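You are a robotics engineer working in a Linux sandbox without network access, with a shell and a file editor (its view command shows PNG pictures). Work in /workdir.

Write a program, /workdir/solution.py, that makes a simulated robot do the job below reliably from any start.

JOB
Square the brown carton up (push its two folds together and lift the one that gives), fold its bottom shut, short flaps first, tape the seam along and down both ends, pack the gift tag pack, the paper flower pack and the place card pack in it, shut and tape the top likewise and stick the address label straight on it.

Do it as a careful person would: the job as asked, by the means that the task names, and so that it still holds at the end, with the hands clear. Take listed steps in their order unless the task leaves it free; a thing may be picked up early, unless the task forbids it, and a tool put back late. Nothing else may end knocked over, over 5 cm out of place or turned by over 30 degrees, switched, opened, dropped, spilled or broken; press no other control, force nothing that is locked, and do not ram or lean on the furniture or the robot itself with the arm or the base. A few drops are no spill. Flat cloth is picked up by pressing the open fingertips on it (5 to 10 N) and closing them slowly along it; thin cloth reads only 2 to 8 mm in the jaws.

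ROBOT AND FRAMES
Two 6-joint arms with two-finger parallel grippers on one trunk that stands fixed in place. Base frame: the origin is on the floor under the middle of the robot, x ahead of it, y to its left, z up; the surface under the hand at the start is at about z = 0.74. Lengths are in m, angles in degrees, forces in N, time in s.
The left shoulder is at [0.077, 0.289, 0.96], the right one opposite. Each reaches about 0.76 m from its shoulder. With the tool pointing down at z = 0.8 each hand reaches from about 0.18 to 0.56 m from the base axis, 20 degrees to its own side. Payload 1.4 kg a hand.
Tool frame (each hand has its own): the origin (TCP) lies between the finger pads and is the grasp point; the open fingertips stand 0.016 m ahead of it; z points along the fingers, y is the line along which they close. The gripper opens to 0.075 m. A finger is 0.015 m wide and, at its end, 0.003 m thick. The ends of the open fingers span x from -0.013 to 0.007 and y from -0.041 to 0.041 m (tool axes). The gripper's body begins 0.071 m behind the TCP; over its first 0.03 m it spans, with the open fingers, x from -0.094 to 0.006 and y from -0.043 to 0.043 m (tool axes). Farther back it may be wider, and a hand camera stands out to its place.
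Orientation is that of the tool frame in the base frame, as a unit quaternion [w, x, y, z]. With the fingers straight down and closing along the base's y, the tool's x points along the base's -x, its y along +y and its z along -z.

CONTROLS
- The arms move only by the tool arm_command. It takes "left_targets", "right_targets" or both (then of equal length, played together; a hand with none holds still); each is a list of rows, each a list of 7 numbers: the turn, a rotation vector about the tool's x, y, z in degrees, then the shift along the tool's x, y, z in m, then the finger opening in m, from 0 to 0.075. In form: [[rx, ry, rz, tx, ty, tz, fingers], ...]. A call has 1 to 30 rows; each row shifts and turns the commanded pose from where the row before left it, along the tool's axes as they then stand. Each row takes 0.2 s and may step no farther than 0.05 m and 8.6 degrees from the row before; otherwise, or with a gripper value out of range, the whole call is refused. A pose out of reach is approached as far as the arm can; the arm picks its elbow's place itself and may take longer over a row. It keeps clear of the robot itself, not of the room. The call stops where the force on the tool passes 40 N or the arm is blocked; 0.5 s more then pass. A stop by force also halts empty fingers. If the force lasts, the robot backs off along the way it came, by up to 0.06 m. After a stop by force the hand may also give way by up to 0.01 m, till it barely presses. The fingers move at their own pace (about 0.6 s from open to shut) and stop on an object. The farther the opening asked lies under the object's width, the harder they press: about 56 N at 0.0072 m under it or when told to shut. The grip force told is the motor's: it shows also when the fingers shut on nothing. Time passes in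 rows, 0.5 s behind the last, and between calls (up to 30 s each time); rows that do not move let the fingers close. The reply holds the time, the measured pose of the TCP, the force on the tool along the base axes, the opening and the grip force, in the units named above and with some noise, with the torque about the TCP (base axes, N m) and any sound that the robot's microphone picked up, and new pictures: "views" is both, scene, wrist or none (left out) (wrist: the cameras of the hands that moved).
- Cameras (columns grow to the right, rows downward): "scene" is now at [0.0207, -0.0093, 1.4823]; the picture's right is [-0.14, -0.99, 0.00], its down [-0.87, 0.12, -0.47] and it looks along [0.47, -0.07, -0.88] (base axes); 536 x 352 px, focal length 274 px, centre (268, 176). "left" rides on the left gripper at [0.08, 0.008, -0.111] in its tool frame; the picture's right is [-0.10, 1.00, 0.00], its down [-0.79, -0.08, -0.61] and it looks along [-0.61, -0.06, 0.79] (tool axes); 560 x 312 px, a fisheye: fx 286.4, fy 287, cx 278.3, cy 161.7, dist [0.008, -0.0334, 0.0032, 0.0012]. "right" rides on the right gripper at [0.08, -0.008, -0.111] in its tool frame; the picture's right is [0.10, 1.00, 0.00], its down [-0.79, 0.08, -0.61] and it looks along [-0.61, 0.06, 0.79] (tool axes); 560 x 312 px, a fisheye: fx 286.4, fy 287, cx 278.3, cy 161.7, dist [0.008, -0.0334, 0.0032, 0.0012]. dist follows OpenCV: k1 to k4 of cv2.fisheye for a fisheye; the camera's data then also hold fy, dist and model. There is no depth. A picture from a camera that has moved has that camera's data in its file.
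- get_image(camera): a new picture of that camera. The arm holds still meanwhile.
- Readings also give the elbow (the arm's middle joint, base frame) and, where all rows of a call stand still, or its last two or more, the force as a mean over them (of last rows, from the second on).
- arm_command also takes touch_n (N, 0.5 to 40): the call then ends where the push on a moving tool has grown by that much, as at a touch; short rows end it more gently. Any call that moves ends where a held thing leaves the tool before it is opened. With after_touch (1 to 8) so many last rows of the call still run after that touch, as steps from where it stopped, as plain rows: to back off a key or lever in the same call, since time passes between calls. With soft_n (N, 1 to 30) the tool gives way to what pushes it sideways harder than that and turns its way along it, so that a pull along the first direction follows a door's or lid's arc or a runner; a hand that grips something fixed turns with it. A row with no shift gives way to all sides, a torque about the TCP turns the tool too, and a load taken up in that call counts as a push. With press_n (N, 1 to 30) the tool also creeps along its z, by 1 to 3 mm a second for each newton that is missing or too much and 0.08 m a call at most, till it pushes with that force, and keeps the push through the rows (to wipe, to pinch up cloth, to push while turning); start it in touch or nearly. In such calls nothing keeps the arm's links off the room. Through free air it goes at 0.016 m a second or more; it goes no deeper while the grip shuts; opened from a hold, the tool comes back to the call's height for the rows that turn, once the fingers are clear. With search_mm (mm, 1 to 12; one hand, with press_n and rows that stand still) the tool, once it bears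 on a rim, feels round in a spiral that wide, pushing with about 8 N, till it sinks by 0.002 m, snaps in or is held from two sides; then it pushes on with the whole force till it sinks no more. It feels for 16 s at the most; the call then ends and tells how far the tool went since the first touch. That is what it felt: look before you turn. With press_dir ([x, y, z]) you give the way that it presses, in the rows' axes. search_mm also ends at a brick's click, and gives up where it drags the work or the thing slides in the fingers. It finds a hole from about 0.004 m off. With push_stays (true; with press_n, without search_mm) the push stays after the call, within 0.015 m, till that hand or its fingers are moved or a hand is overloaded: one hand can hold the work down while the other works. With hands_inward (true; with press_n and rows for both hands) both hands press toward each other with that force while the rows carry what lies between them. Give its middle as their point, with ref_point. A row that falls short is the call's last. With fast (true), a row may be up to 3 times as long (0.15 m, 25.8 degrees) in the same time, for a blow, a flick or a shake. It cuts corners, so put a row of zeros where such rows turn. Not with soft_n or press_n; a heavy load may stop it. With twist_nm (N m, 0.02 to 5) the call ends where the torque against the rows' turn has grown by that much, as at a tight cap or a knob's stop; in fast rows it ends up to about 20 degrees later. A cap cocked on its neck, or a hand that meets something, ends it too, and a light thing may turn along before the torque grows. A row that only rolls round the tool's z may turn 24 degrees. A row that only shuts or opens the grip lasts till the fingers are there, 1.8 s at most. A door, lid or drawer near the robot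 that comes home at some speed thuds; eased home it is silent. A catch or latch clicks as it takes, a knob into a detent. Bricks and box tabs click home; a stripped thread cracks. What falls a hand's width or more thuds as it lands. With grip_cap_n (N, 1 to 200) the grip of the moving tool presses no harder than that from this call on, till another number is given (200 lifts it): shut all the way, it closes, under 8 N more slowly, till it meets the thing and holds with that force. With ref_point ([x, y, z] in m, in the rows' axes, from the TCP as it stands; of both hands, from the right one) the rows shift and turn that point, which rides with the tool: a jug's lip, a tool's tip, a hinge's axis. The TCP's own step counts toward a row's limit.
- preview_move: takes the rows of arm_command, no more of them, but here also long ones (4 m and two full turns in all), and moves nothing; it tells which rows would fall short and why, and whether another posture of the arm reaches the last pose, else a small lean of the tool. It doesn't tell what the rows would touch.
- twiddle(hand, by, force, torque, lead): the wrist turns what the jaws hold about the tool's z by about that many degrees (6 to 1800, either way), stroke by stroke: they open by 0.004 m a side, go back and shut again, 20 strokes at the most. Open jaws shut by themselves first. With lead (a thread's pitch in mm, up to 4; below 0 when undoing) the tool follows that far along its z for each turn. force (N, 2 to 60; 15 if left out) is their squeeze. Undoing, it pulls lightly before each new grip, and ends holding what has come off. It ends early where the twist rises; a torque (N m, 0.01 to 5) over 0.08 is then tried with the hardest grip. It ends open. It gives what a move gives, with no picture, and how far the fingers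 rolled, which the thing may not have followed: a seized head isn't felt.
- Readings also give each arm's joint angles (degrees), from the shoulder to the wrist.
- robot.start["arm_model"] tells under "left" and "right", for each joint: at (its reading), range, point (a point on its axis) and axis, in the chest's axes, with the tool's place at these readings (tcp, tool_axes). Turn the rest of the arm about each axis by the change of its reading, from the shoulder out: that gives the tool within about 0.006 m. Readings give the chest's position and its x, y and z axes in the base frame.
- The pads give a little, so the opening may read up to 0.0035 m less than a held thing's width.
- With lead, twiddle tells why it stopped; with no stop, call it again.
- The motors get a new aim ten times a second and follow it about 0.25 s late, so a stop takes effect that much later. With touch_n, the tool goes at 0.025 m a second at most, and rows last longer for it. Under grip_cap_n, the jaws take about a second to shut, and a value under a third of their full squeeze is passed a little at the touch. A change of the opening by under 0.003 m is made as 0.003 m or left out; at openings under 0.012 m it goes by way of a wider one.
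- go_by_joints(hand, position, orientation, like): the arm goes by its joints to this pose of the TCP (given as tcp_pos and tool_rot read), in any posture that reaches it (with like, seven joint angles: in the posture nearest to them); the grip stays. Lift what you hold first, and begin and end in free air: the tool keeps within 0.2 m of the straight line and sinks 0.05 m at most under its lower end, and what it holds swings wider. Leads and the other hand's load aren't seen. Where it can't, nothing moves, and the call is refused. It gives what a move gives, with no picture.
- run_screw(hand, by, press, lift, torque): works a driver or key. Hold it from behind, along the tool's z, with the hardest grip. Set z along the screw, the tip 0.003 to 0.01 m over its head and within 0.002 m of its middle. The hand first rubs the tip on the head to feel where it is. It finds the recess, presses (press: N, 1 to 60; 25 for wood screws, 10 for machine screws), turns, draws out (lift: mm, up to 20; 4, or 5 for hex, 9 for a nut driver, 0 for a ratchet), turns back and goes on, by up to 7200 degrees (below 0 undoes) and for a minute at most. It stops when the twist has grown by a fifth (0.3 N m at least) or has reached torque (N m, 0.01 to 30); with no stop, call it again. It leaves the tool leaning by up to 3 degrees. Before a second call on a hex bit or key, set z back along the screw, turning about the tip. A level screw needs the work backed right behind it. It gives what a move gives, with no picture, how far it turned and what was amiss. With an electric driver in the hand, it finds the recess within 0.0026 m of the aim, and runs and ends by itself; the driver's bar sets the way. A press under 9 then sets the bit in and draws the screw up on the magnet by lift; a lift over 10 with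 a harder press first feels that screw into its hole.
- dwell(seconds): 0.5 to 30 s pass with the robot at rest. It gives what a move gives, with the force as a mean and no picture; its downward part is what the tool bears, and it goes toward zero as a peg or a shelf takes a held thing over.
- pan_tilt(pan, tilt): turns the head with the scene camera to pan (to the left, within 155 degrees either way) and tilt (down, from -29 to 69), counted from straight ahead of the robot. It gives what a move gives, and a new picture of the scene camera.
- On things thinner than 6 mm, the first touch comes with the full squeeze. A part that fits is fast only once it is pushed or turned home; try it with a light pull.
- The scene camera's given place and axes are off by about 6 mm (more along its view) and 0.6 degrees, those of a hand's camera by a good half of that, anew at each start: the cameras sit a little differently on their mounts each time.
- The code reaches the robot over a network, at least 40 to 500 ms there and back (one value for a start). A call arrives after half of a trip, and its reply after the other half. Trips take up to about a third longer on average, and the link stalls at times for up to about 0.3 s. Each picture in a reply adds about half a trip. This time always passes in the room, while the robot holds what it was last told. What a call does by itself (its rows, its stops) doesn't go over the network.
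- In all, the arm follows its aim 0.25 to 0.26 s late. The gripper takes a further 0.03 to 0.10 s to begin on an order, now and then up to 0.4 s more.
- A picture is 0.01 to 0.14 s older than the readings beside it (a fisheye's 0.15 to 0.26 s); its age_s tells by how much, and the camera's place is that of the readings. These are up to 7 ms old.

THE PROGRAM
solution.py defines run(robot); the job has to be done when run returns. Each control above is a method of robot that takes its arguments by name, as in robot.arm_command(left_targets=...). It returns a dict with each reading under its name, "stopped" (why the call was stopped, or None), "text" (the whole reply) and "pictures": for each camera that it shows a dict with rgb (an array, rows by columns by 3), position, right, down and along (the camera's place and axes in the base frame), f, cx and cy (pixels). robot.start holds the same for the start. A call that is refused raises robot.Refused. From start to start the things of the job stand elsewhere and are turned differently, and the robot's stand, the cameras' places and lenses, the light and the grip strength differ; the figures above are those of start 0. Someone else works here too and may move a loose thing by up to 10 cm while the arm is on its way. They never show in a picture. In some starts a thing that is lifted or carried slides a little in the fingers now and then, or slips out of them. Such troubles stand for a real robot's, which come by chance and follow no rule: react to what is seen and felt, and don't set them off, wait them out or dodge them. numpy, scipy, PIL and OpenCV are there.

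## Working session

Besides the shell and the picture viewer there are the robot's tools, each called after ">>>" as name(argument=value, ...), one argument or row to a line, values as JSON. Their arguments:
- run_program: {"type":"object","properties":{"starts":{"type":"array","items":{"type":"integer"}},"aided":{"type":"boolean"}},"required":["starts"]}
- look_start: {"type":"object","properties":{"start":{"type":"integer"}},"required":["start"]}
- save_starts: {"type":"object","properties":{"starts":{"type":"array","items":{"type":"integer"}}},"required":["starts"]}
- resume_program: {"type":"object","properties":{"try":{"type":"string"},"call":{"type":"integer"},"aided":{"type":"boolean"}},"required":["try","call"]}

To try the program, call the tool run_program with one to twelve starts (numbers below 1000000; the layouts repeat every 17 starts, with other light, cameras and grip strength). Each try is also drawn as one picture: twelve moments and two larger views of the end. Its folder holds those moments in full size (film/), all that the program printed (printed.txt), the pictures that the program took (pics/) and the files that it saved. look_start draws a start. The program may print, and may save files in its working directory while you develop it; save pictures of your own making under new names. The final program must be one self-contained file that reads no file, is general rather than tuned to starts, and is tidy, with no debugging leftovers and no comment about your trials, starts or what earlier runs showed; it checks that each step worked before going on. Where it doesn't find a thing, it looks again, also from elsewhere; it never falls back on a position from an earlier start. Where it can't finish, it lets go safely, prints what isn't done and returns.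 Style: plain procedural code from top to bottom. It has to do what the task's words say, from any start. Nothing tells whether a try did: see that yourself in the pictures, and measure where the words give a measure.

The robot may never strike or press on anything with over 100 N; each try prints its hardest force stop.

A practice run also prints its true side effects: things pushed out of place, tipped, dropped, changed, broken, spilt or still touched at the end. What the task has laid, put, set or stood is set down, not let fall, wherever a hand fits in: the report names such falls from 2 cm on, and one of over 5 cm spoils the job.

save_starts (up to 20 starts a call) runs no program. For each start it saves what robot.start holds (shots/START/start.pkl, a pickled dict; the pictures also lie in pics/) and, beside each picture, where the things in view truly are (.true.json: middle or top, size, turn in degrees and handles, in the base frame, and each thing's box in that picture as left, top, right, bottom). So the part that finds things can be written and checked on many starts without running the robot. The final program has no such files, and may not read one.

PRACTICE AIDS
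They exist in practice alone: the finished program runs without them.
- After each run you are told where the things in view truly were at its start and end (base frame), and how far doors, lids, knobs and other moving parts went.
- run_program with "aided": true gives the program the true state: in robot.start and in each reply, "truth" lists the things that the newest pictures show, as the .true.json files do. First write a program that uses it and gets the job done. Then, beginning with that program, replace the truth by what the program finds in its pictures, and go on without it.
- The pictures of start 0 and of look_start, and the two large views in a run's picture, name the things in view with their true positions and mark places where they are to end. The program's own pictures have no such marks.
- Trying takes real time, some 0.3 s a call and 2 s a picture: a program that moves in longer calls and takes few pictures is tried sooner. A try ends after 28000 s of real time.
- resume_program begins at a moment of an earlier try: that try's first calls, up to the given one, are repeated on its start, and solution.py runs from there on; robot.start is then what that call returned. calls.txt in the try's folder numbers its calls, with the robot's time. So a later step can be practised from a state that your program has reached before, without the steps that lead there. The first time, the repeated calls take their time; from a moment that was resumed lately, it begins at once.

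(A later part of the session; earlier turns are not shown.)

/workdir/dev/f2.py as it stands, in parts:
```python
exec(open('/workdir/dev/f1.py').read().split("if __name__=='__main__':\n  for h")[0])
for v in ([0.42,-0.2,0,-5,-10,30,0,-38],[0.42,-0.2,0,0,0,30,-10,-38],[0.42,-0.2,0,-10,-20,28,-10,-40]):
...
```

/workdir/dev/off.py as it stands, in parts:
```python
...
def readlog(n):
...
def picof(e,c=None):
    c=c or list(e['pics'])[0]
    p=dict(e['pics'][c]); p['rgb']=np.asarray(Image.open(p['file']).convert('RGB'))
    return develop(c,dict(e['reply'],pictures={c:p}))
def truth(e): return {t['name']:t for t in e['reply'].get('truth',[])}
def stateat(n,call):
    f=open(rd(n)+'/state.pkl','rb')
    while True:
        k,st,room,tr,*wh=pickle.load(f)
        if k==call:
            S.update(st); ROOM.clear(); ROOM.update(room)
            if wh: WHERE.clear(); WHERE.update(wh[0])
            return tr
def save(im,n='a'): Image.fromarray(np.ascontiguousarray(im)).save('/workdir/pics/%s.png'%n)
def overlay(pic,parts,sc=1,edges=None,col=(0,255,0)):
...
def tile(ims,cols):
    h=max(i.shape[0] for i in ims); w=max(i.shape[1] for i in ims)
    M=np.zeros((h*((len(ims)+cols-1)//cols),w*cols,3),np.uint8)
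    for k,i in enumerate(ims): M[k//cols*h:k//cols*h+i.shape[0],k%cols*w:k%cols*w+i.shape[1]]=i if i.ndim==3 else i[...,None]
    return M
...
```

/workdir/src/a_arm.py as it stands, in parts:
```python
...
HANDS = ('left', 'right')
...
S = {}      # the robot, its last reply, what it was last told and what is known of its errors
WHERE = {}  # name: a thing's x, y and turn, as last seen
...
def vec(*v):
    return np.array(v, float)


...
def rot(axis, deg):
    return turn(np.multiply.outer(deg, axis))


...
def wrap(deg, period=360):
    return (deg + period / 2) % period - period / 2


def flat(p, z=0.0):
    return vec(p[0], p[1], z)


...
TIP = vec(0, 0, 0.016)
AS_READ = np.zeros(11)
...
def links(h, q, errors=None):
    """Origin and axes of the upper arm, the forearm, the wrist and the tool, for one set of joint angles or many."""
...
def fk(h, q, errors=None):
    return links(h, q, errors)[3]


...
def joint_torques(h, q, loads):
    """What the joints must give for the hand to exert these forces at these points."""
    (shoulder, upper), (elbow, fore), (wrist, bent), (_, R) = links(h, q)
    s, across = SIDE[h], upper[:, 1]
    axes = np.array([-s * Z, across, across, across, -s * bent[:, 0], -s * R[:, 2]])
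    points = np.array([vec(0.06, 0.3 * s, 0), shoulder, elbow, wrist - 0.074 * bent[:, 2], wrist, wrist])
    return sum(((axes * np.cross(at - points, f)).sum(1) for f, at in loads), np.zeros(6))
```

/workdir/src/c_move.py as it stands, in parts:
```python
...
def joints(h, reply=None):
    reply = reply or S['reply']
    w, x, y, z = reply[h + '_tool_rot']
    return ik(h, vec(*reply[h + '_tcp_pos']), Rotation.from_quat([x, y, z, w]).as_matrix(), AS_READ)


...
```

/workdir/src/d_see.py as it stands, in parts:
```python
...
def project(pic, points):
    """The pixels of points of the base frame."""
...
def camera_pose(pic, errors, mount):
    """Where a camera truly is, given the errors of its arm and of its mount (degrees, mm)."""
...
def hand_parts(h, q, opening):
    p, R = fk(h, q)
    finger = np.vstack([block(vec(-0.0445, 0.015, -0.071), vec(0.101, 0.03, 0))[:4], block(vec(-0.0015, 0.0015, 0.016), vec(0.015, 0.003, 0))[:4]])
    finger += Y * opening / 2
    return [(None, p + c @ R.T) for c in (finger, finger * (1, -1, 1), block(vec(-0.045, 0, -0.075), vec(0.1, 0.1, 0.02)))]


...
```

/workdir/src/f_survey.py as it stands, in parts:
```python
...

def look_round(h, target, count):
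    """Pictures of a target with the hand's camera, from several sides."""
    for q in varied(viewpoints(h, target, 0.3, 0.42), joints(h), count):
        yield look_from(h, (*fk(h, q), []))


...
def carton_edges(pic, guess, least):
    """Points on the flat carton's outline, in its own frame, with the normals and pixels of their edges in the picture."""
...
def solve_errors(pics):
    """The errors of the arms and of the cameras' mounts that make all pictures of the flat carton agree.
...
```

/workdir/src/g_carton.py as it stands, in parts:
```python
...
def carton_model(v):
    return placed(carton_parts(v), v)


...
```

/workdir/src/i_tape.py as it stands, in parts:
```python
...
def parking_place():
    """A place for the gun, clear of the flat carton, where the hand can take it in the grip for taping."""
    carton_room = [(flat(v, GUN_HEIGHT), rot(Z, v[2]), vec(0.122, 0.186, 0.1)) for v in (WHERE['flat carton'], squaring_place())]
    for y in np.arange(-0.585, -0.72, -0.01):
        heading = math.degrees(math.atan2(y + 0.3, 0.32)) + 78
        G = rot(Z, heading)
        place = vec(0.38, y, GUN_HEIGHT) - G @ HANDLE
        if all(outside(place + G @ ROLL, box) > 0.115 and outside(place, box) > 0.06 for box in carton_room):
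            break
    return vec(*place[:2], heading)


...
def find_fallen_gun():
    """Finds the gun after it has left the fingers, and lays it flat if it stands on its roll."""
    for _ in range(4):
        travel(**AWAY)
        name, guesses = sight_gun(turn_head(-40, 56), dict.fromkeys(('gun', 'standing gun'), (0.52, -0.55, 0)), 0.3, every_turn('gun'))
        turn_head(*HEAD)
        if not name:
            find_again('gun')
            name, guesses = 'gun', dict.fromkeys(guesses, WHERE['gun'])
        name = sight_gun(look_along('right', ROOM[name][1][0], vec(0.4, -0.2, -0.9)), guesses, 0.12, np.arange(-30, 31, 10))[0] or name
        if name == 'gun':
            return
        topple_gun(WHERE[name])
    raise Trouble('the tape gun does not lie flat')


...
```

View /workdir/pics/a.png

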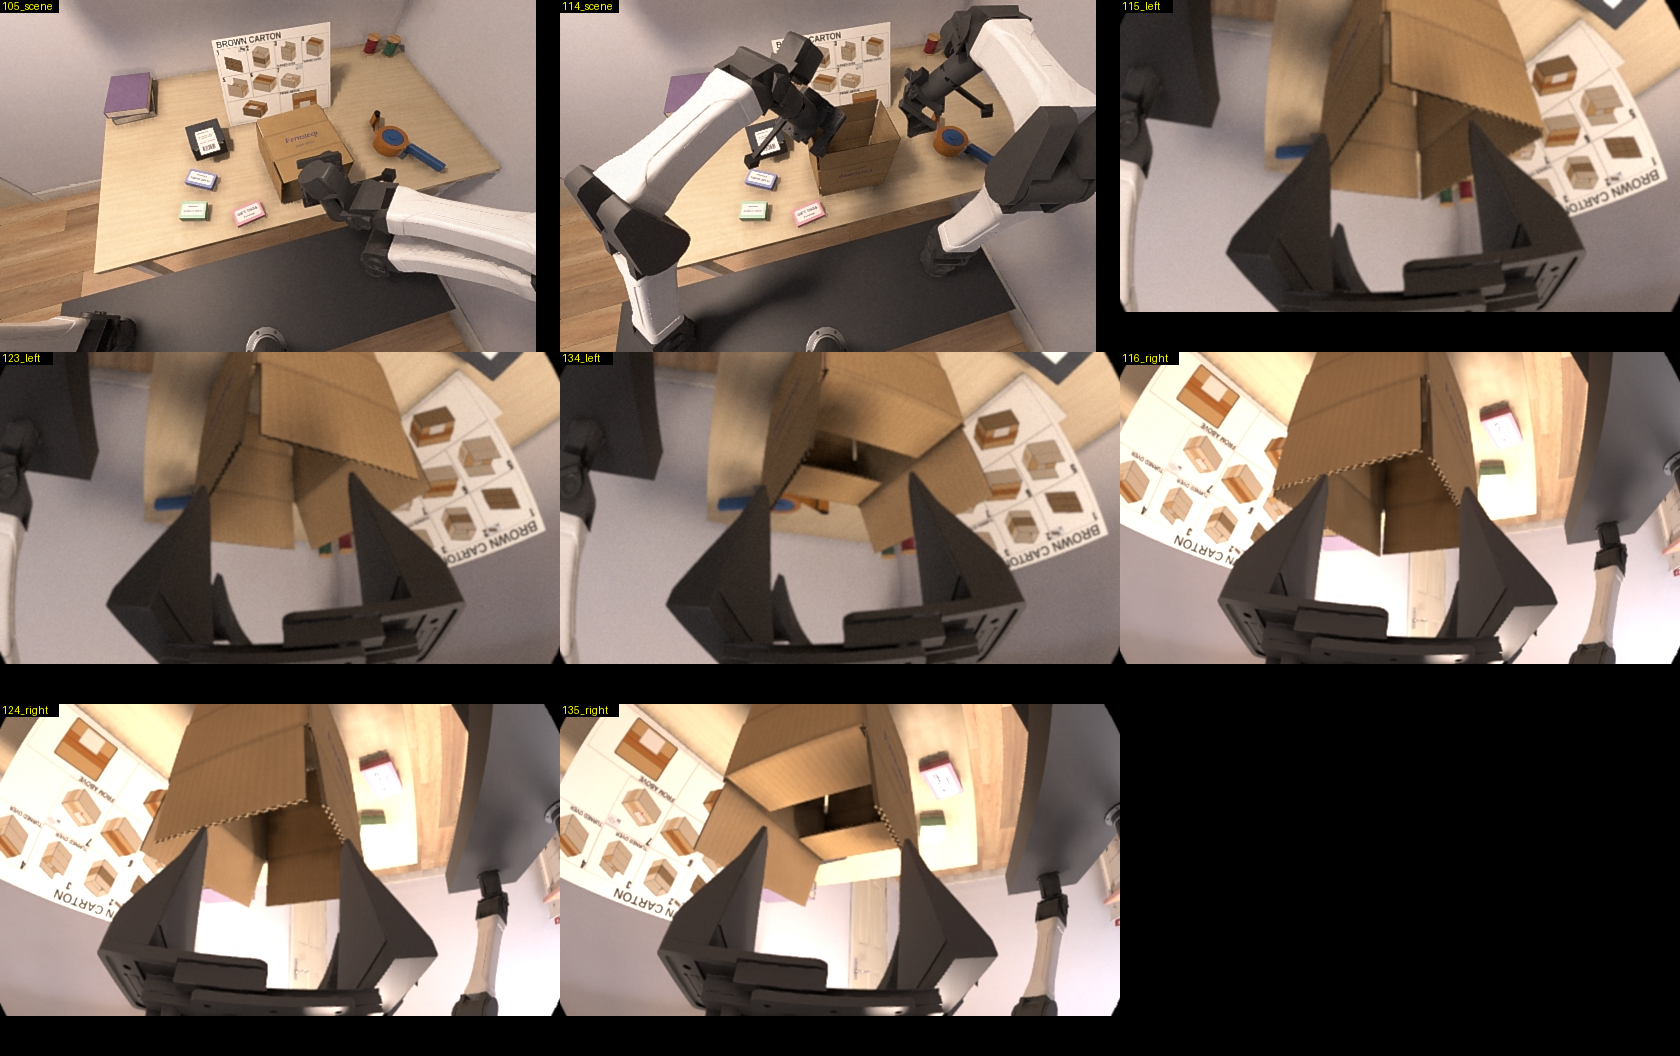

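```bash
cd /workdir; grep -n "^11[0-9] \|^12[0-1] " runs/082_start23/calls.txt | cut -c1-200; ls runs/082_start23/pics/*.png | sed 's/.*\///' | tr '\n' ' '; python3 - <<'E'
exec(open('/workdir/dev/off.py').read())
for r,n in (('082_start23',114),):
    tr=stateat(r,n); print(WHERE['carton'].round(3), S['spot'])
    print({k:(t.get('now')) for k,t in tr.items() if 'flap' in k}, tr['brown carton']['centre'], tr['brown carton']['yaw'])
E
```

```text
110:110 223.9 s arm_command
111:111 224.0 s get_image
112:112 224.2 s get_image
113:113 224.3 s get_image
114:114 230.2 s arm_command
115:115 230.3 s get_image
116:116 233.3 s arm_command
117:117 235.9 s arm_command
118:118 244.5 s dwell
119:119 246.9 s arm_command
120:120 249.4 s arm_command
121:121 249.5 s get_image
000_left.png 000_right.png 000_scene.png 002_scene.png 006_left.png 009_left.png 013_left.png 017_left.png 020_left.png 024_left.png 029_right.png 033_right.png 037_right.png 041_right.png 045_right.png 048_right.png 051_scene.png 055_right.png 058_right.png 070_scene.png 072_scene.png 074_scene.png 087_scene.png 100_scene.png 101_left.png 102_right.png 105_scene.png 114_scene.png 115_left.png 116_right.png 118_scene.png 122_scene.png 123_left.png 124_right.png 126_scene.png 133_scene.png 134_left.png 135_right.png 137_scene.png 144_scene.png 145_left.png 146_right.png 148_scene.png 150_scene.png 151_left.png 152_right.png 159_scene.png 160_left.png 161_right.png 163_scene.png 165_scene.png 166_left.png 167_right.png 169_scene.png 171_scene.png 172_left.png 173_right.png 175_scene.png 177_scene.png 178_left.png 179_right.png 181_scene.png 183_scene.png 184_left.png 185_right.png 187_scene.png 188_left.png 189_right.png 191_scene.png 193_scene.png 194_left.png 195_right.png 205_scene.png 206_left.png 207_right.png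 210_scene.png 220_scene.png 221_left.png 222_right.png 224_scene.png 229_scene.png 230_left.png 231_right.png 233_scene.png 234_left.png 235_right.png [  0.437  -0.2    -0.357   0.26  -12.861 -11.855  87.862  88.043  -2.112   3.2    -0.449   3.576] [ 0.44 -0.2   0.  ]
{'brown carton front bottom flap': -4.2, 'brown carton left bottom flap': 90.8, 'brown carton back bottom flap': -17.4, 'brown carton left top flap': 0.2, 'brown carton front top flap': 1.2, 'brown carton back top flap': -1.1, 'brown carton right bottom flap': 91.7, 'brown carton right top flap': -0.0} [0.352, -0.195, 0.861] -91.0
```

```bash
cd /workdir; python3 - <<'E'
exec(open('/workdir/dev/off.py').read())
r='082_start23'
L=readlog(r); E={e['n']:e for e in L}
stateat(r,115)
ims=[]
pic=picof(E[115]); S['reply']=E[115]['reply']
parts=carton_model(WHERE['carton'])
hp=[x for h in HANDS for x in hand_parts(h,joints(h),0.0)]
a=overlay(pic,parts,4); b=overlay(pic,hp,4,col=(255,0,0)); m=(b!=cv2.resize(pic['rgb'],None,fx=4,fy=4,interpolation=cv2.INTER_CUBIC)).any(-1); a[m]=b[m]
ims.append(a[200:900,700:1600]); ims.append(cv2.resize(pic['rgb'],None,fx=4,fy=4,interpolation=cv2.INTER_CUBIC)[200:900,700:1600])
stateat(r,114)
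for n in (112,113):
    pic=picof(E[n]); ims.append(cv2.resize(overlay(pic,parts,2),(900,501)))
save(tile(ims,2))
E
```

```text
(no output)
```

View /workdir/pics/a.png

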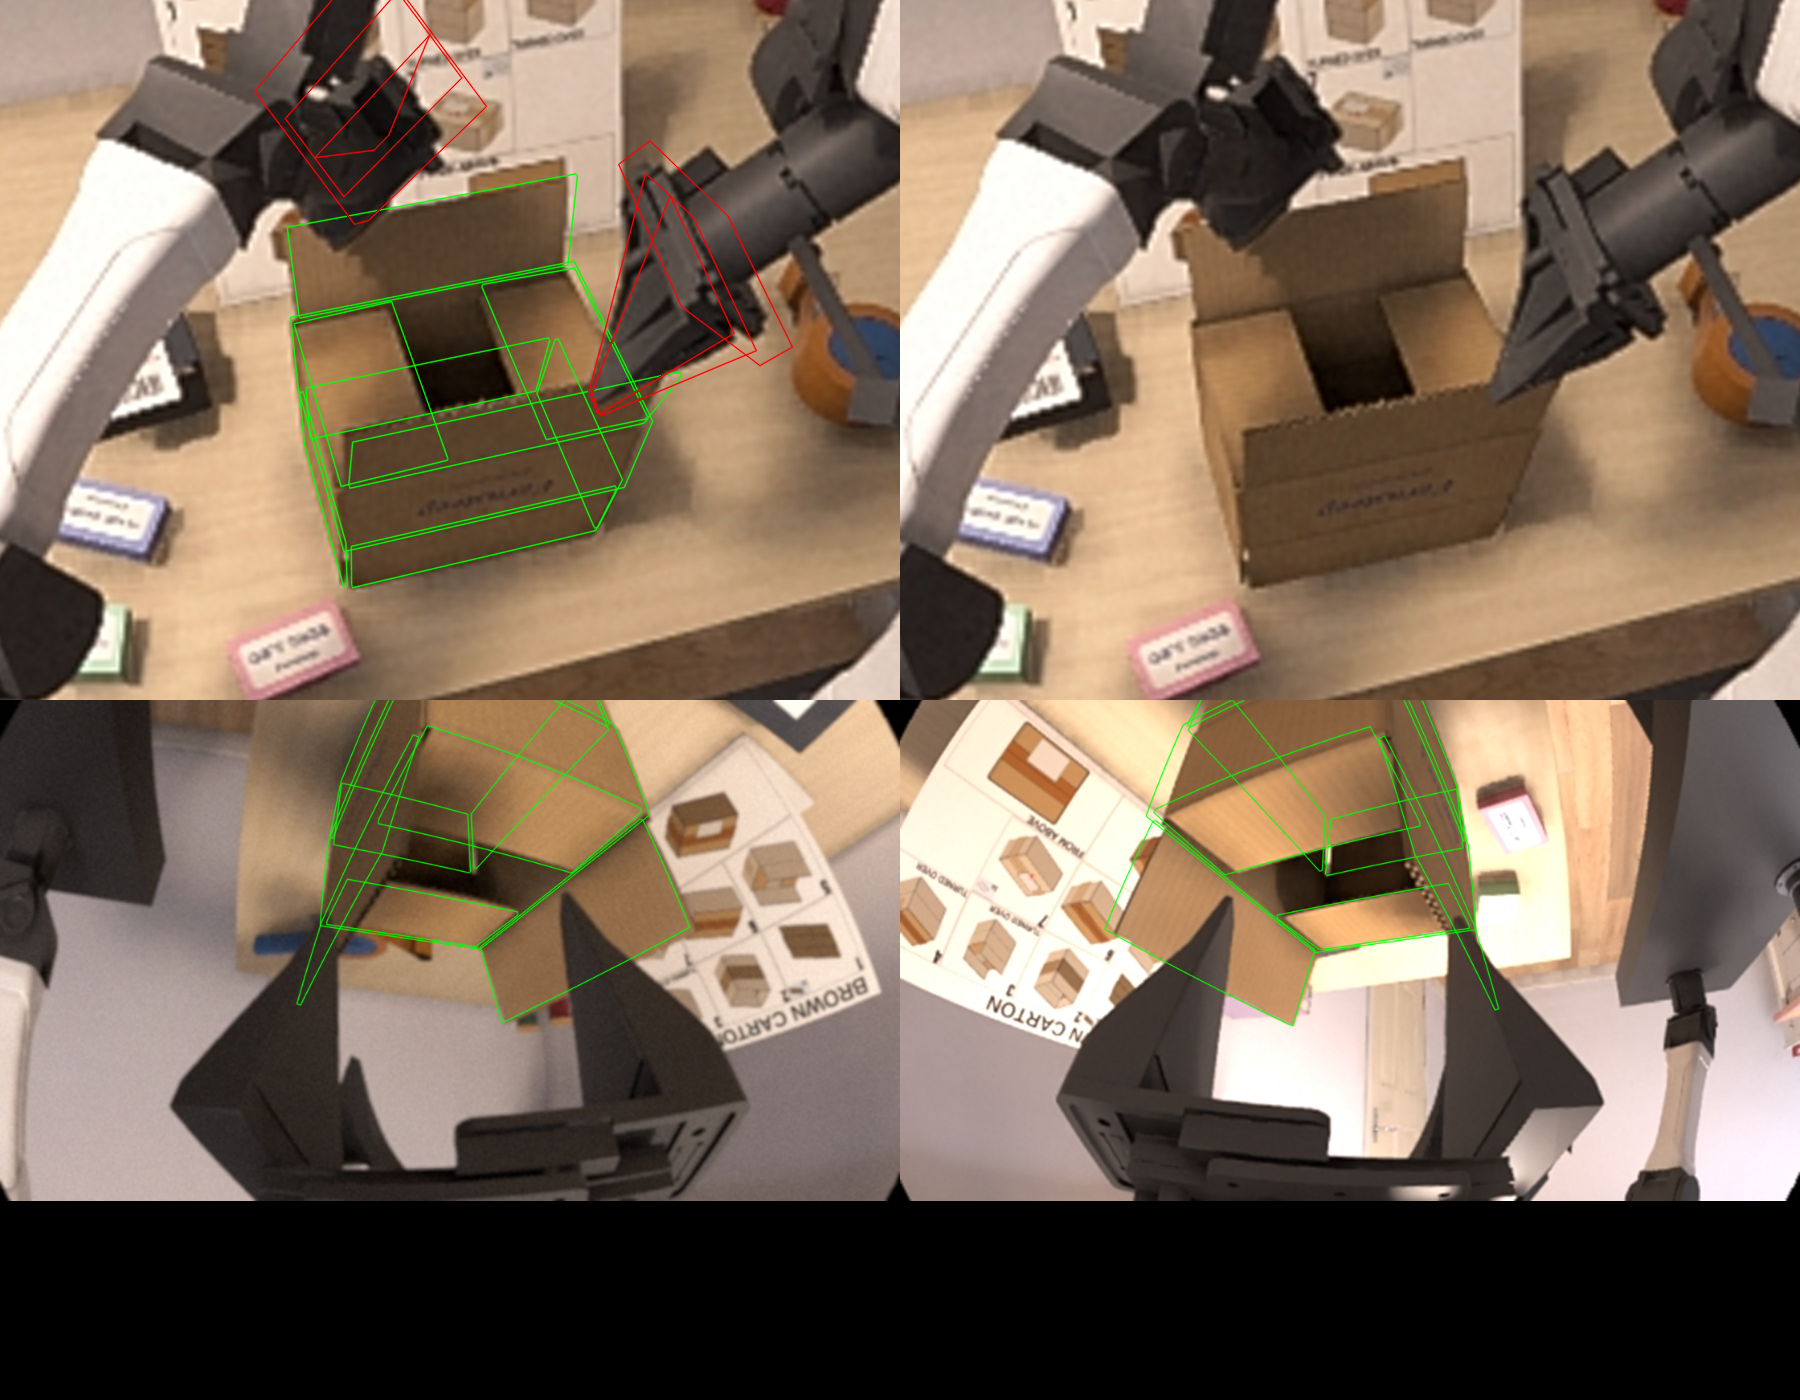

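```bash
cd /workdir; cat > /tmp/c2.py <<'E'
exec(open('/workdir/dev/off.py').read())
import sys
class Rb: pass
def load(r):
    L=readlog(r)
    def intag(e,*names): return any(t.split(':')[0] in names for t in e['tags'])
    hand=[e for e in L if e['pics'] and intag(e,'look_round') and not intag(e,'find_again')]
    last=hand[-1]['n']; sc=[e for e in L if 'scene' in e['pics'] and e['n']>last][0]
    first=[e for e in L if 'scene' in e['pics'] and e['n']<last][-1]['n']
    hand=[e for e in hand if e['n']>first]
    stateat(r,0); q0=dict(S['told']); tr=stateat(r,sc['n']-1)
    S['robot']=Rb(); st={}
    for h in HANDS:
        p,R=fk(h,q0[h],AS_READ); x,y,z,w=Rotation.from_matrix(R).as_quat(); st[h+'_tcp_pos']=p; st[h+'_tool_rot']=[w,x,y,z]
    S['robot'].start=st
    pics=[picof(e) for e in hand+[sc]]
    t=tr['brown carton']; m=flat(t['centre'])-rot(Z,t['yaw']+90)@Y*0.075
    return L,pics,vec(m[0],m[1],wrap(t['yaw']+90)),q0,tr
if __name__=='__main__':
  out={}
  for d in sorted(glob.glob('/workdir/runs/07[6-9]*')+glob.glob('/workdir/runs/08*')):
    r=os.path.basename(d)
    try:
        L,pics,tv,q0,tr=load(r)
    except Exception as e: print(r,'skip',repr(e)[:60]); continue
    try: solve_errors(pics)
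    except Trouble: print(r,'trouble'); continue
    cp=[{**p,**camera_pose(p,S['errors'],S['mount'][p['camera']])} for p in pics]
    edges=[carton_edges(p,WHERE['flat carton'],0.4) for p in cp]
    res=[np.median(np.abs(((project(p,pt@rot(Z,WHERE['flat carton'][2]).T+flat(WHERE['flat carton']))-px)*n).sum(1))) if len(pt) else -1 for p,(pt,n,px) in zip(cp,edges)]
    print(r,int(r.split('start')[1])%17,S['seen'][1:],((WHERE['flat carton']-tv)*(1000,1000,1)).round(1),np.round(res,1),flush=True)
    out[r]=dict(pics=[{k:v for k,v in p.items() if k not in('rgb','warm','green','light','free','maps')} for p in pics],edges=edges,tv=tv,q0=q0,errors=dict(S['errors']),mount=dict(S['mount']),v=WHERE['flat carton'])
  pickle.dump(out,open('/tmp/cal.pkl','wb'))
E
python3 /tmp/c2.py
```

```text
076_start0 skip IndexError('list index out of range')
076_start10 skip IndexError('list index out of range')
076_start15 skip IndexError('list index out of range')
076_start9 skip IndexError('list index out of range')
077_start0 skip IndexError('list index out of range')
077_start35 skip IndexError('list index out of range')
077_start36 skip IndexError('list index out of range')
077_start38 skip IndexError('list index out of range')
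077_start39 skip IndexError('list index out of range')
077_start40 skip IndexError('list index out of range')
077_start41 skip IndexError('list index out of range')
077_start42 skip IndexError('list index out of range')
078_start1 1 (12, 12, 0.55) [ 2.8 -4.6 -0.1] [0.5 0.5 0.8 0.7 0.6 0.7 0.6 0.7 0.6 0.6 0.4 0.4 0.4 0.4 0.7 0.6 0.5 0.5 0.3 0.3 0.5 0.5 0.8 0.9 0.7]
078_start2 2 (12, 12, 0.45) [-0.9  0.6 -0.3] [0.5 0.4 0.3 0.3 0.4 0.5 0.4 0.4 0.5 0.4 0.5 0.6 0.8 0.8 0.3 0.4 0.4 0.3 0.5 0.5 0.4 0.5 0.4 0.5 0.6]
078_start23 6 (12, 11, 0.63) [3.7 0.1 0.5] [ 0.8  0.8  0.6  0.5  0.6  0.6  0.4  0.4 22.9  1.2 25.4  0.4  0.8  1.4  0.6  0.5  0.7  0.8  0.4  0.5  0.6  0.5  0.3  0.4  0.4]
078_start40 6 (8, 12, 0.63) [1.6 1.5 0.6] [ 0.5  0.5  0.9  1.   1.1  1.2 -1.  -1.  32.7  5.5  9.3 10.4  0.5  0.5  0.4  0.4  0.9  0.8  0.5  0.5  0.4  0.3  0.3  0.3  0.5]
079_start0 0 (6, 6, 0.56) [-2.6 -1.2  0.2] [0.5 0.8 0.5 0.5 0.4 0.6 0.7 0.6 0.4 0.5 0.9 0.6 0.4]
079_start15 15 (6, 6, 0.51) [ 2.2  1.  -0.5] [0.9 0.5 0.3 0.3 0.5 0.6 0.5 0.6 0.5 1.4 0.2 0.2 0.4]
079_start3 3 (6, 6, 0.52) [-0.3 -0.6 -0.6] [0.7 0.5 0.3 0.5 0.5 1.  0.6 0.6 0.4 0.8 0.4 0.4 0.5]
079_start6 6 (6, 6, 0.88) [-1.4 -0.1  0.5] [1.4 0.5 1.  0.4 4.3 6.8 0.7 0.9 0.6 0.5 0.6 0.6 0.4]
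080_start6 skip IndexError('list index out of range')
081_start6 skip IndexError('list index out of range')
082_start15 15 (6, 6, 0.58) [ 1.8  1.3 -0.3] [1.  0.5 0.3 0.3 0.6 0.6 0.8 0.6 0.7 0.6 1.5 0.4 0.3]
082_start20 3 (6, 6, 0.51) [ 1.3  1.4 -0.4] [0.3 0.5 0.5 0.5 0.6 0.4 0.7 0.4 1.  0.4 0.5 0.7 0.4]
082_start23 6 (6, 6, 0.97) [ 6.6 -2.8  0.8] [ 1.   0.6  1.2  0.9 -1.  22.1  0.8  0.7  0.6  0.8  0.9  0.5  0.4]
082_start8 8 (6, 6, 0.56) [-4.3 -4.6 -1.1] [0.4 0.7 0.6 0.3 0.5 0.5 0.4 0.7 0.7 0.6 0.5 0.7 0.5]
```

```bash
cd /workdir; cat > /tmp/c3.py <<'E'
exec(open('/tmp/c2.py').read().split("if __name__")[0])
def grav(h,q):
    # gravity torques from hand weight + links
    (sh,up),(el,fo),(wr,be),(p,R)=links(h,q,AS_READ)
    hand=[(Z*7.0,p+R@vec(-0.04,0,-0.11)),(Z*1.0,p+R@vec(0.08,0,-0.12))]
    return joint_torques(h,q,hand)
def own(pic,tv,errors,mount,h):
    """per-picture wrist offsets + J1..J3 small"""
    def cp(x):
        e=dict(errors); e[h]=errors[h]+np.r_[x,np.zeros(5)]
        return {**pic,**camera_pose(pic,e,mount)}
    spread=vec(1,1,1,4,4,4); x=np.zeros(6)
    best=None
    for it in range(3):
        pt,n,px=carton_edges(cp(x),tv,0.3)
        if len(pt)<30: return None,0,0
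        P=pt@rot(Z,tv[2]).T+flat(tv)
        f=lambda x: np.r_[((project(cp(x),P)-px)*n).sum(1)*0.12,x/spread]
        x=least_squares(f,x,loss='soft_l1',f_scale=3.0 if it==0 else 0.3).x
    return x,np.median(np.abs(f(x)[:-6]))/0.12,len(pt)
for r in sys.argv[2:]:
    h=sys.argv[1]
    L,pics,tv,q0,tr=load(r); solve_errors(pics)
    print(r,S['errors'][h].round(1))
    for p in pics:
        if p['camera']==h:
            x,res,n=own(p,WHERE['flat carton'],S['errors'],S['mount'][h],h)
            print('  q',p['joints'][h].round().astype(int),'g',grav(h,p['joints'][h])[3:].round(2),'x',None if x is None else (x+S['errors'][h][:6]).round(1),round(res,2),n)
E
python3 /tmp/c3.py left 078_start23 078_start40 079_start6 082_start23
```

```text
078_start23 [-0.3  1.6 -0.4  3.7  0.1 -1.4 13.1  2.3 -0.3  0.1 -0.4]
  q [ 51  31  81  35  84 -54] g [-0.4  -0.02  0.  ] x [-0.1  1.6 -0.5  3.7  0.2 -1.4] 0.42 184
  q [ 51  31  81  35  84 -54] g [-0.4  -0.02  0.  ] x [-0.1  1.6 -0.5  3.6  0.1 -1.4] 0.38 180
  q [  54   60   36   57   85 -108] g [-0.45 -0.   -0.01] x [-0.4  1.5 -0.4  3.7  0.1 -1.2] 0.42 156
  q [  54   60   36   57   85 -108] g [-0.45 -0.   -0.01] x [-0.3  1.6 -0.4  3.7  0.2 -1.2] 0.45 169
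  q [ 60  27 121 -21  98 -98] g [-0.76  0.07 -0.02] x [-0.3  1.8 -0.5  3.6  0.  -1.6] 0.5 125
  q [ 60  27 121 -21  98 -98] g [-0.76  0.07 -0.02] x [-0.4  1.8 -0.5  3.5 -0.  -1.6] 0.5 131
  q [52 45 72 28 82 53] g [-0.43 -0.25  0.13] x [-0.5  1.8 -0.5  3.5 -0.2 -1.9] 0.39 165
  q [52 45 72 28 82 53] g [-0.43 -0.25  0.13] x [-0.5  1.8 -0.5  3.4 -0.2 -1.8] 0.43 167
  q [29 68 32 64 39 41] g [ 0.01 -0.49  0.15] x [-0.4  3.8 -0.1  7.4 -0.1 -1.7] 0.4 180
  q [29 69 31 65 39 42] g [ 0.   -0.48  0.15] x [-0.4  1.5 -0.4  4.4 -0.3 -1.9] 0.41 156
  q [ 33  32 113 -12  47 101] g [-0.52 -0.37  0.17] x [-0.1  1.1 -3.5  2.8  0.6 -1.7] 0.44 171
  q [ 33  32 113 -12  47 101] g [-0.52 -0.37  0.17] x [-0.3  1.4 -0.5  4.   0.1 -1.7] 0.27 177
078_start40 [ 0.5  1.2 -0.1  2.7  1.9 -1.6 10.  -1.2  0.4  0.1 -0.3]
  q [ 51  31  81  35  85 -54] g [-0.41  0.05 -0.04] x [ 0.2  1.2 -0.1  2.7  1.6 -1.4] 0.37 181
  q [ 51  31  81  35  85 -54] g [-0.41  0.05 -0.04] x [ 0.2  1.2 -0.1  2.7  1.6 -1.3] 0.37 178
  q [  54   60   35   57   85 -108] g [-0.45  0.08 -0.05] x [ 0.3  1.2 -0.1  3.   1.1 -0.8] 0.39 151
  q [  54   60   35   57   86 -108] g [-0.45  0.08 -0.05] x [ 0.3  1.2 -0.1  3.   1.  -0.7] 0.38 152
  q [ 60  27 119 -20  99 -98] g [-0.76  0.12 -0.08] x [ 0.3  1.6 -0.2  2.6  1.  -1.8] 0.52 162
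  q [ 60  27 119 -20  99 -98] g [-0.76  0.12 -0.08] x [ 0.3  1.6 -0.2  2.6  1.  -1.8] 0.53 160
  q [53 45 72 28 83 54] g [-0.44 -0.17  0.09] x None 0 0
  q [53 45 72 28 83 54] g [-0.44 -0.17  0.09] x None 0 0
  q [30 68 32 64 39 42] g [-0.02 -0.4   0.13] x [-1.5  4.2  0.3  8.4  0.  -3.7] 0.38 175
  q [30 68 31 64 39 42] g [-0.02 -0.4   0.14] x [-1.4  1.3  0.   6.4  0.3 -3.3] 0.46 158
  q [ 35  32 113 -13  48 103] g [-0.56 -0.29  0.14] x [-0.7  0.8 -0.2  1.8  0.4 -2.6] 0.32 181
  q [ 34  32 113 -14  48 103] g [-0.56 -0.3   0.13] x [-1.2  1.3  0.6  4.7 -0.7 -2.8] 0.28 197
079_start6 [ 0.3  1.4 -0.5  3.6  0.9 -0.9 11.   4.5 -1.6  0.3 -0.2]
  q [ 51  30  82  35  85 -54] g [-0.43  0.01 -0.02] x [ 0.3  1.3 -0.5  3.7  0.5 -0.7] 0.33 176
  q [  54   58   38   55   85 -108] g [-0.48  0.04 -0.03] x [ 0.2  1.3 -0.5  3.7  0.7 -0.6] 0.37 169
  q [ 61  27 120 -20  99 -98] g [-0.78  0.1  -0.05] x [ 0.1  1.6 -0.5  3.4  0.5 -1.5] 0.44 164
  q [53 44 72 28 83 53] g [-0.46 -0.21  0.11] x [ 0.1  1.5 -0.5  3.6  0.6 -1. ] 0.38 164
  q [29 67 36 63 39 42] g [-0.02 -0.45  0.12] x [ 0.1  1.5 -0.4  5.2  0.3 -0.6] 0.39 166
  q [ 34  32 113 -13  47 102] g [-0.56 -0.34  0.14] x [ 0.4  0.8 -0.8  3.2  0.8 -0.9] 0.27 192
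082_start23 [ 0.2  1.5 -0.4  2.7  1.7 -1.3  9.8  0.7 -1.5  0.4 -0.2]
  q [ 51  31  81  35  84 -54] g [-0.4   0.03 -0.02] x [ 0.2  1.4 -0.4  2.9  1.4 -1.3] 0.48 182
  q [  54   59   37   56   86 -108] g [-0.45  0.06 -0.03] x [-0.3  1.4 -0.4  2.7  1.1 -1. ] 0.48 162
  q [ 60  27 121 -21  98 -98] g [-0.76  0.1  -0.06] x [-0.1  2.7 -0.8  1.7  1.6 -2.1] 0.58 150
  q [52 44 72 28 83 53] g [-0.43 -0.19  0.1 ] x [-0.5  1.8 -0.4  2.5  0.2 -1.7] 0.48 166
  q [29 68 33 64 39 42] g [-0.01 -0.43  0.13] x None 0 0
  q [ 33  32 113 -12  47 101] g [-0.54 -0.32  0.14] x [ 0.3  1.  -2.7  2.1  1.2 -1.2] 0.47 170
```

```bash
cd /workdir; python3 - <<'E'
exec(open('/workdir/dev/off.py').read())
for r,a,b in (('082_start23',3,22),('078_start23',12,28)):
    L=readlog(r); print(r)
    for e in L:
        if a<=e['n']<=b:
            q=joints('left',e['reply'])
            p=e['pics'].get('left')
            print(e['n'],e['name'],round(e['reply']['t'],2),len(e['kw'].get('left_targets',[])),q.round(2),np.round(e['reply']['left_joint angles'],1),(p['age_s'],np.round(p['position'],4)) if p else '')
E
```

```text
082_start23
3 arm_command 10.5 23 [ 50.91  30.6   80.99  35.29  84.57 -54.29] [ 50.9  30.6   0.   81.   35.3  84.6 -54.3] 
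4 arm_command 11.3 1 [ 50.97  30.62  81.1   35.15  84.42 -54.45] [ 51.   30.6   0.   81.1  35.1  84.5 -54.4] 
5 get_image 11.3 0 [ 50.97  30.62  81.1   35.15  84.42 -54.45] [ 51.   30.6   0.   81.1  35.1  84.5 -54.4] (0.233, array([0.4044, 0.0325, 0.9997]))
6 arm_command 13.7 8 [  53.94   59.45   36.89   56.     85.52 -108.12] [  54.    59.3    0.    37.2   55.8   85.5 -108.1] 
7 arm_command 14.5 1 [  53.96   59.41   36.86   56.06   85.53 -108.11] [  54.    59.3    0.    37.1   55.9   85.5 -108.1] 
8 get_image 14.5 0 [  53.96   59.41   36.86   56.06   85.53 -108.11] [  54.    59.3    0.    37.1   55.9   85.5 -108.1] (0.247, array([ 0.5036, -0.1217,  1.026 ]))
9 arm_command 16.3 4 [ 59.78  26.81 120.95 -20.72  98.17 -98.31] [ 59.8  26.9   0.  120.8 -20.6  98.3 -98.3] 
10 arm_command 17.2 1 [ 59.81  26.84 120.98 -20.58  98.27 -98.31] [ 59.8  26.9   0.  121.  -20.6  98.2 -98.3] 
11 get_image 17.2 0 [ 59.81  26.84 120.98 -20.58  98.27 -98.31] [ 59.8  26.9   0.  121.  -20.6  98.2 -98.3] (0.245, array([ 0.3839, -0.0024,  0.9734]))
12 arm_command 22.1 21 [52.36 44.25 72.6  27.87 82.56 53.04] [52.4 44.4  0.  72.4 28.  82.6 53. ] 
13 arm_command 23.0 1 [52.4  44.38 72.35 28.02 82.7  52.92] [52.4 44.5  0.  72.3 28.  82.6 53. ] 
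14 get_image 23.0 0 [52.4  44.38 72.35 28.02 82.7  52.92] [52.4 44.5  0.  72.3 28.  82.6 53. ] (0.248, array([ 0.2547, -0.1198,  0.9496]))
15 arm_command 24.8 5 [29.29 68.27 32.35 63.75 38.73 41.69] [29.3 68.2  0.  32.4 63.7 38.8 41.8] 
16 arm_command 25.6 1 [29.26 68.13 32.91 63.9  38.82 41.88] [29.3 68.4  0.  32.5 64.2 38.8 41.8] 
17 get_image 25.6 0 [29.26 68.13 32.91 63.9  38.82 41.88] [29.3 68.4  0.  32.5 64.2 38.8 41.8] (0.236, array([0.3941, 0.0071, 0.9981]))
18 arm_command 27.6 6 [ 33.39  31.92 112.79 -12.13  47.3  101.44] [ 33.4  32.    0.  112.8 -12.3  47.3 101.5] 
19 arm_command 28.4 1 [ 33.4   31.95 112.78 -12.16  47.31 101.45] [ 33.4  32.    0.  112.8 -12.2  47.3 101.5] 
20 get_image 28.4 0 [ 33.4   31.95 112.78 -12.16  47.31 101.45] [ 33.4  32.    0.  112.8 -12.2  47.3 101.5] (0.236, array([ 0.3093, -0.0189,  1.0098]))
21 arm_command 33.2 20 [-69.61   6.04  93.9   80.03  89.84   0.44] [-69.6   6.    0.   93.9  80.   89.9   0.4] 
22 arm_command 37.0 0 [-69.57   6.03  93.89  79.99  89.94   0.48] [-69.6   6.    0.   93.9  80.   89.9   0.5] 
078_start23
12 get_image 18.6 0 [  53.82   59.84   35.88   56.73   85.26 -108.19] [  53.8   60.     0.    35.6   56.9   85.3 -108.2] (0.225, array([ 0.5047, -0.122 ,  1.0265]))
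13 arm_command 20.2 4 [ 59.81  26.96 120.35 -20.69  98.55 -98.17] [ 59.8  27.    0.  120.4 -20.9  98.5 -98.2] 
14 arm_command 21.0 1 [ 59.73  27.02 120.76 -20.95  98.27 -98.24] [ 59.8  27.1   0.  120.7 -20.8  98.4 -98.3] 
15 get_image 21.0 0 [ 59.73  27.02 120.76 -20.95  98.27 -98.24] [ 59.8  27.1   0.  120.7 -20.8  98.4 -98.3] (0.246, array([ 0.3848, -0.0032,  0.974 ]))
16 dwell 22.8 0 [ 59.74  26.99 120.69 -20.71  98.3  -98.26] [ 59.8  27.1   0.  120.7 -20.8  98.4 -98.3] 
17 get_image 22.8 0 [ 59.74  26.99 120.69 -20.71  98.3  -98.26] [ 59.8  27.1   0.  120.7 -20.8  98.4 -98.3] (0.234, array([ 0.3848, -0.0032,  0.974 ]))
18 arm_command 27.8 21 [52.27 44.56 72.18 28.17 82.31 53.26] [52.2 44.6  0.  72.1 28.2 82.2 53.3] 
19 arm_command 28.6 1 [52.23 44.51 72.29 28.04 82.22 53.26] [52.3 44.6  0.  72.1 28.1 82.3 53.3] 
20 get_image 28.6 0 [52.23 44.51 72.29 28.04 82.22 53.26] [52.3 44.6  0.  72.1 28.1 82.3 53.3] (0.233, array([ 0.2557, -0.1198,  0.9504]))
21 dwell 30.4 0 [52.24 44.52 72.24 28.07 82.23 53.26] [52.2 44.6  0.  72.1 28.1 82.3 53.3] 
22 get_image 30.4 0 [52.24 44.52 72.24 28.07 82.23 53.26] [52.2 44.6  0.  72.1 28.1 82.3 53.3] (0.221, array([ 0.2557, -0.1198,  0.9504]))
23 arm_command 32.2 5 [29.3  68.65 31.02 64.49 38.94 41.51] [29.3 68.3  0.  31.8 63.9 38.9 41.6] 
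24 arm_command 33.0 1 [29.24 68.45 32.28 64.22 38.89 41.46] [29.2 68.7  0.  31.8 64.5 38.9 41.5] 
25 get_image 33.0 0 [29.24 68.45 32.28 64.22 38.89 41.46] [29.2 68.7  0.  31.8 64.5 38.9 41.5] (0.243, array([0.3946, 0.0077, 0.9972]))
26 dwell 34.8 0 [29.23 68.75 31.44 64.53 38.87 41.56] [29.2 68.8  0.  31.5 64.5 38.9 41.5] 
27 get_image 34.8 0 [29.23 68.75 31.44 64.53 38.87 41.56] [29.2 68.8  0.  31.5 64.5 38.9 41.5] (0.221, array([0.3949, 0.0075, 0.9981]))
28 arm_command 36.8 6 [ 33.36  32.52 112.64 -12.22  47.09 101.47] [ 33.4  32.5   0.  112.7 -12.4  47.1 101.6] 
```

```bash
cd /workdir; python3 - <<'E'
exec(open('/workdir/dev/off.py').read())
ims=[]
for r,ns in (('078_start23',(25,27,30,32)),('078_start40',(20,22,25,27,30,32)),('082_start23',(17,20))):
    L=readlog(r); E={e['n']:e for e in L}
    for n in ns:
        im=np.asarray(Image.open(E[n]['pics']['left']['file']).convert('RGB')).copy(); cv2.putText(im,'%s #%d'%(r,n),(5,15),0,0.5,(255,255,0),1); ims.append(im)
save(tile(ims,2))
E
```

```text
(no output)
```

View /workdir/pics/a.png

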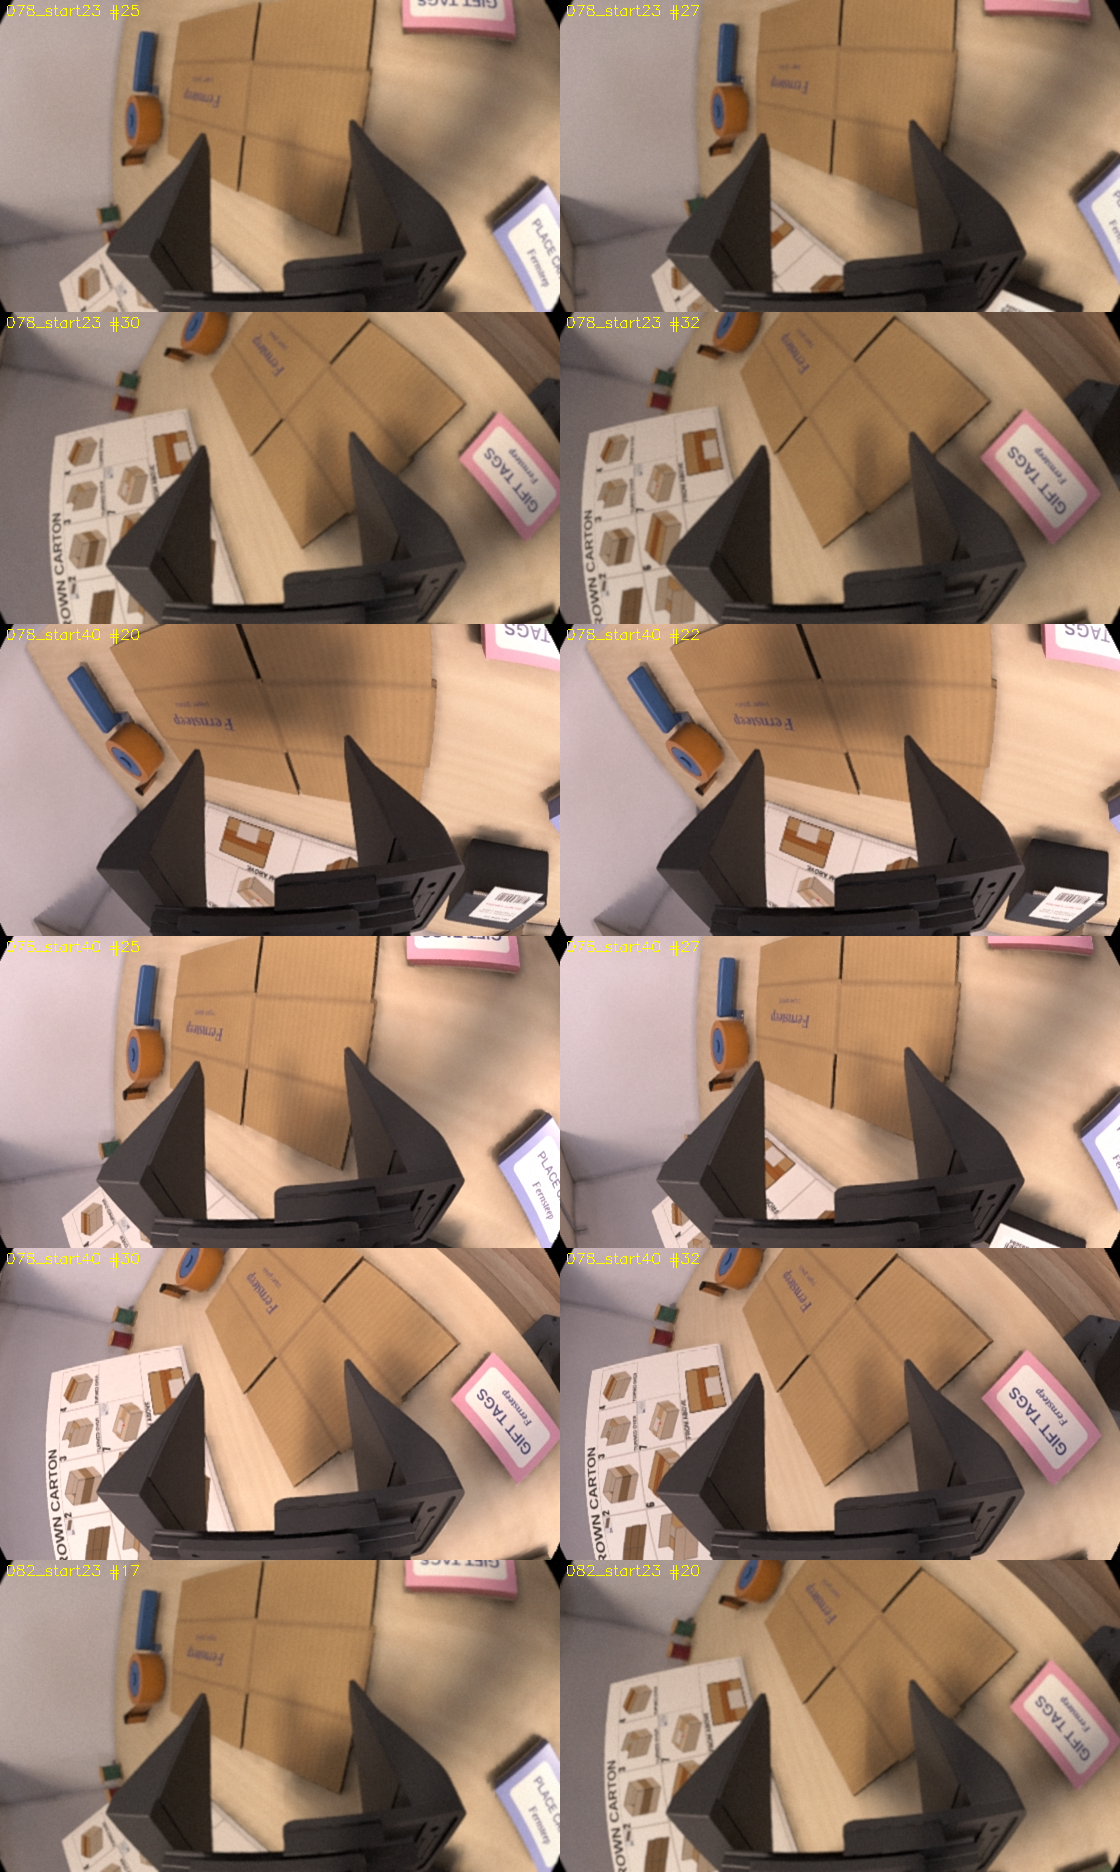

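```bash
cd /workdir; cat > /tmp/c4.py <<'E'
exec(open('/tmp/c2.py').read().split("if __name__")[0])
r='082_start23'
L,pics,tv,q0,tr=load(r); E={e['n']:e for e in L}
v0=WHERE['flat carton'].copy()
for drop in ((),(4,5)):
    S['errors']=dict.fromkeys(HANDS,AS_READ); WHERE['flat carton']=v0.copy()
    solve_errors([p for k,p in enumerate(pics) if k not in drop])
    print(drop,S['seen'],((WHERE['flat carton']-tv)*(1000,1000,1)).round(1),S['errors']['left'].round(1))
    for n in (114,116):
      for h in HANDS:
        p,R=fk(h,joints(h,E[n]['reply'])); print('  ',n,h,(p+R@TIP).round(3))
r='078_start23'
L,pics,tv,q0,tr=load(r)
solve_errors(pics[1:12:2]+pics[12:])
print(S['seen'],((WHERE['flat carton']-tv)*(1000,1000,1)).round(1),S['errors']['left'].round(1))
for n in (114,116):
      for h in HANDS:
        p,R=fk(h,joints(h,E[n]['reply'])); print('  ',n,h,(p+R@TIP).round(3))
print(E[114]['reply']['text'])
for n in (112,113,115,121,125): 
    t=truth(E[n]); print(n,{k[13:]:x.get('now') for k,x in t.items() if 'bottom flap' in k},t.get('brown carton',{}).get('centre'),t.get('brown carton',{}).get('yaw'))
E
python3 /tmp/c4.py
```

```text
() ('calibration', 6, 6, 0.97) [ 6.6 -2.8  0.8] [ 0.2  1.5 -0.4  2.7  1.7 -1.3  9.8  0.7 -1.5  0.4 -0.2]
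   114 left [ 0.558 -0.167  1.016]
   114 right [ 0.318 -0.234  1.008]
   116 left [ 0.483 -0.149  0.928]
   116 right [ 0.367 -0.236  0.968]
(4, 5) ('calibration', 4, 6, 0.59) [4.3 1.5 0.7] [-0.3  1.3  0.   3.8 -0.  -1.1 15.4  2.1 -1.1  0.2 -0.7]
   114 left [ 0.56  -0.163  1.018]
   114 right [ 0.317 -0.232  1.008]
   116 left [ 0.486 -0.144  0.931]
   116 right [ 0.366 -0.234  0.968]
('calibration', 6, 11, 0.55) [4.  0.  0.6] [-0.2  1.5 -0.3  3.6  0.2 -1.4 13.2  2.5 -0.8  0.2 -0.5]
   114 left [ 0.559 -0.163  1.018]
   114 right [ 0.318 -0.233  1.007]
   116 left [ 0.485 -0.145  0.931]
   116 right [ 0.366 -0.235  0.967]
t: 230.2
left_tcp_pos: [0.5399, -0.1637, 1.0506]
left_tool_rot: [0.499, 0.523, 0.685, -0.088]
left_ft_force: [-2.2, 2.6, 3.3]
left_ft_torque: [0.0, -0.02, -0.02]
left_finger_gap: 0.0
left_gripper_force: 41.4
left_joint angles: [45.4, 59.0, 0.0, 20.0, 40.0, 88.4, -28.3]
left_elbow: [0.233, 0.125, 1.0961]
right_tcp_pos: [0.3166, -0.246, 1.0168]
right_tool_rot: [0.043, -0.003, 0.922, 0.384]
right_ft_force: [0.8, -1.1, 1.0]
right_ft_torque: [0.0, 0.01, 0.0]
right_finger_gap: 0.0
right_gripper_force: 36.7
right_joint angles: [-12.7, 6.8, 0.0, 99.6, 80.1, 44.9, -15.8]
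right_elbow: [0.1099, -0.311, 1.222]
left joints allow a turn about the tool's z of: [90.0, 0.0]
right joints allow a turn about the tool's z of: [140.0, -100.0]
chest position: [0.0, -0.0001, 0.9598]
chest axes: [[1.0, 0.0, 0.0], [0.0, 1.0, 0.0], [0.0, 0.0, 1.0]]
head pan, tilt: [-14.9, 60.0]
112 {'right bottom flap': 91.8, 'front bottom flap': -4.2, 'left bottom flap': 90.9, 'back bottom flap': -17.7} [0.353, -0.195, 0.861] -91.0
113 {'right bottom flap': 91.8, 'front bottom flap': -4.2, 'left bottom flap': 90.9, 'back bottom flap': -17.7} [0.353, -0.195, 0.861] -91.0
115 {'back bottom flap': -17.7, 'front bottom flap': -4.2, 'left bottom flap': 90.8, 'right bottom flap': 91.7} [0.352, -0.195, 0.861] -91.0
121 {'left bottom flap': 92.0, 'front bottom flap': 45.6, 'right bottom flap': 91.6, 'back bottom flap': -17.5} [0.373, -0.205, 0.861] -65.0
125 {'front bottom flap': 45.6, 'right bottom flap': 91.6} [0.373, -0.205, 0.861] -65.0
```

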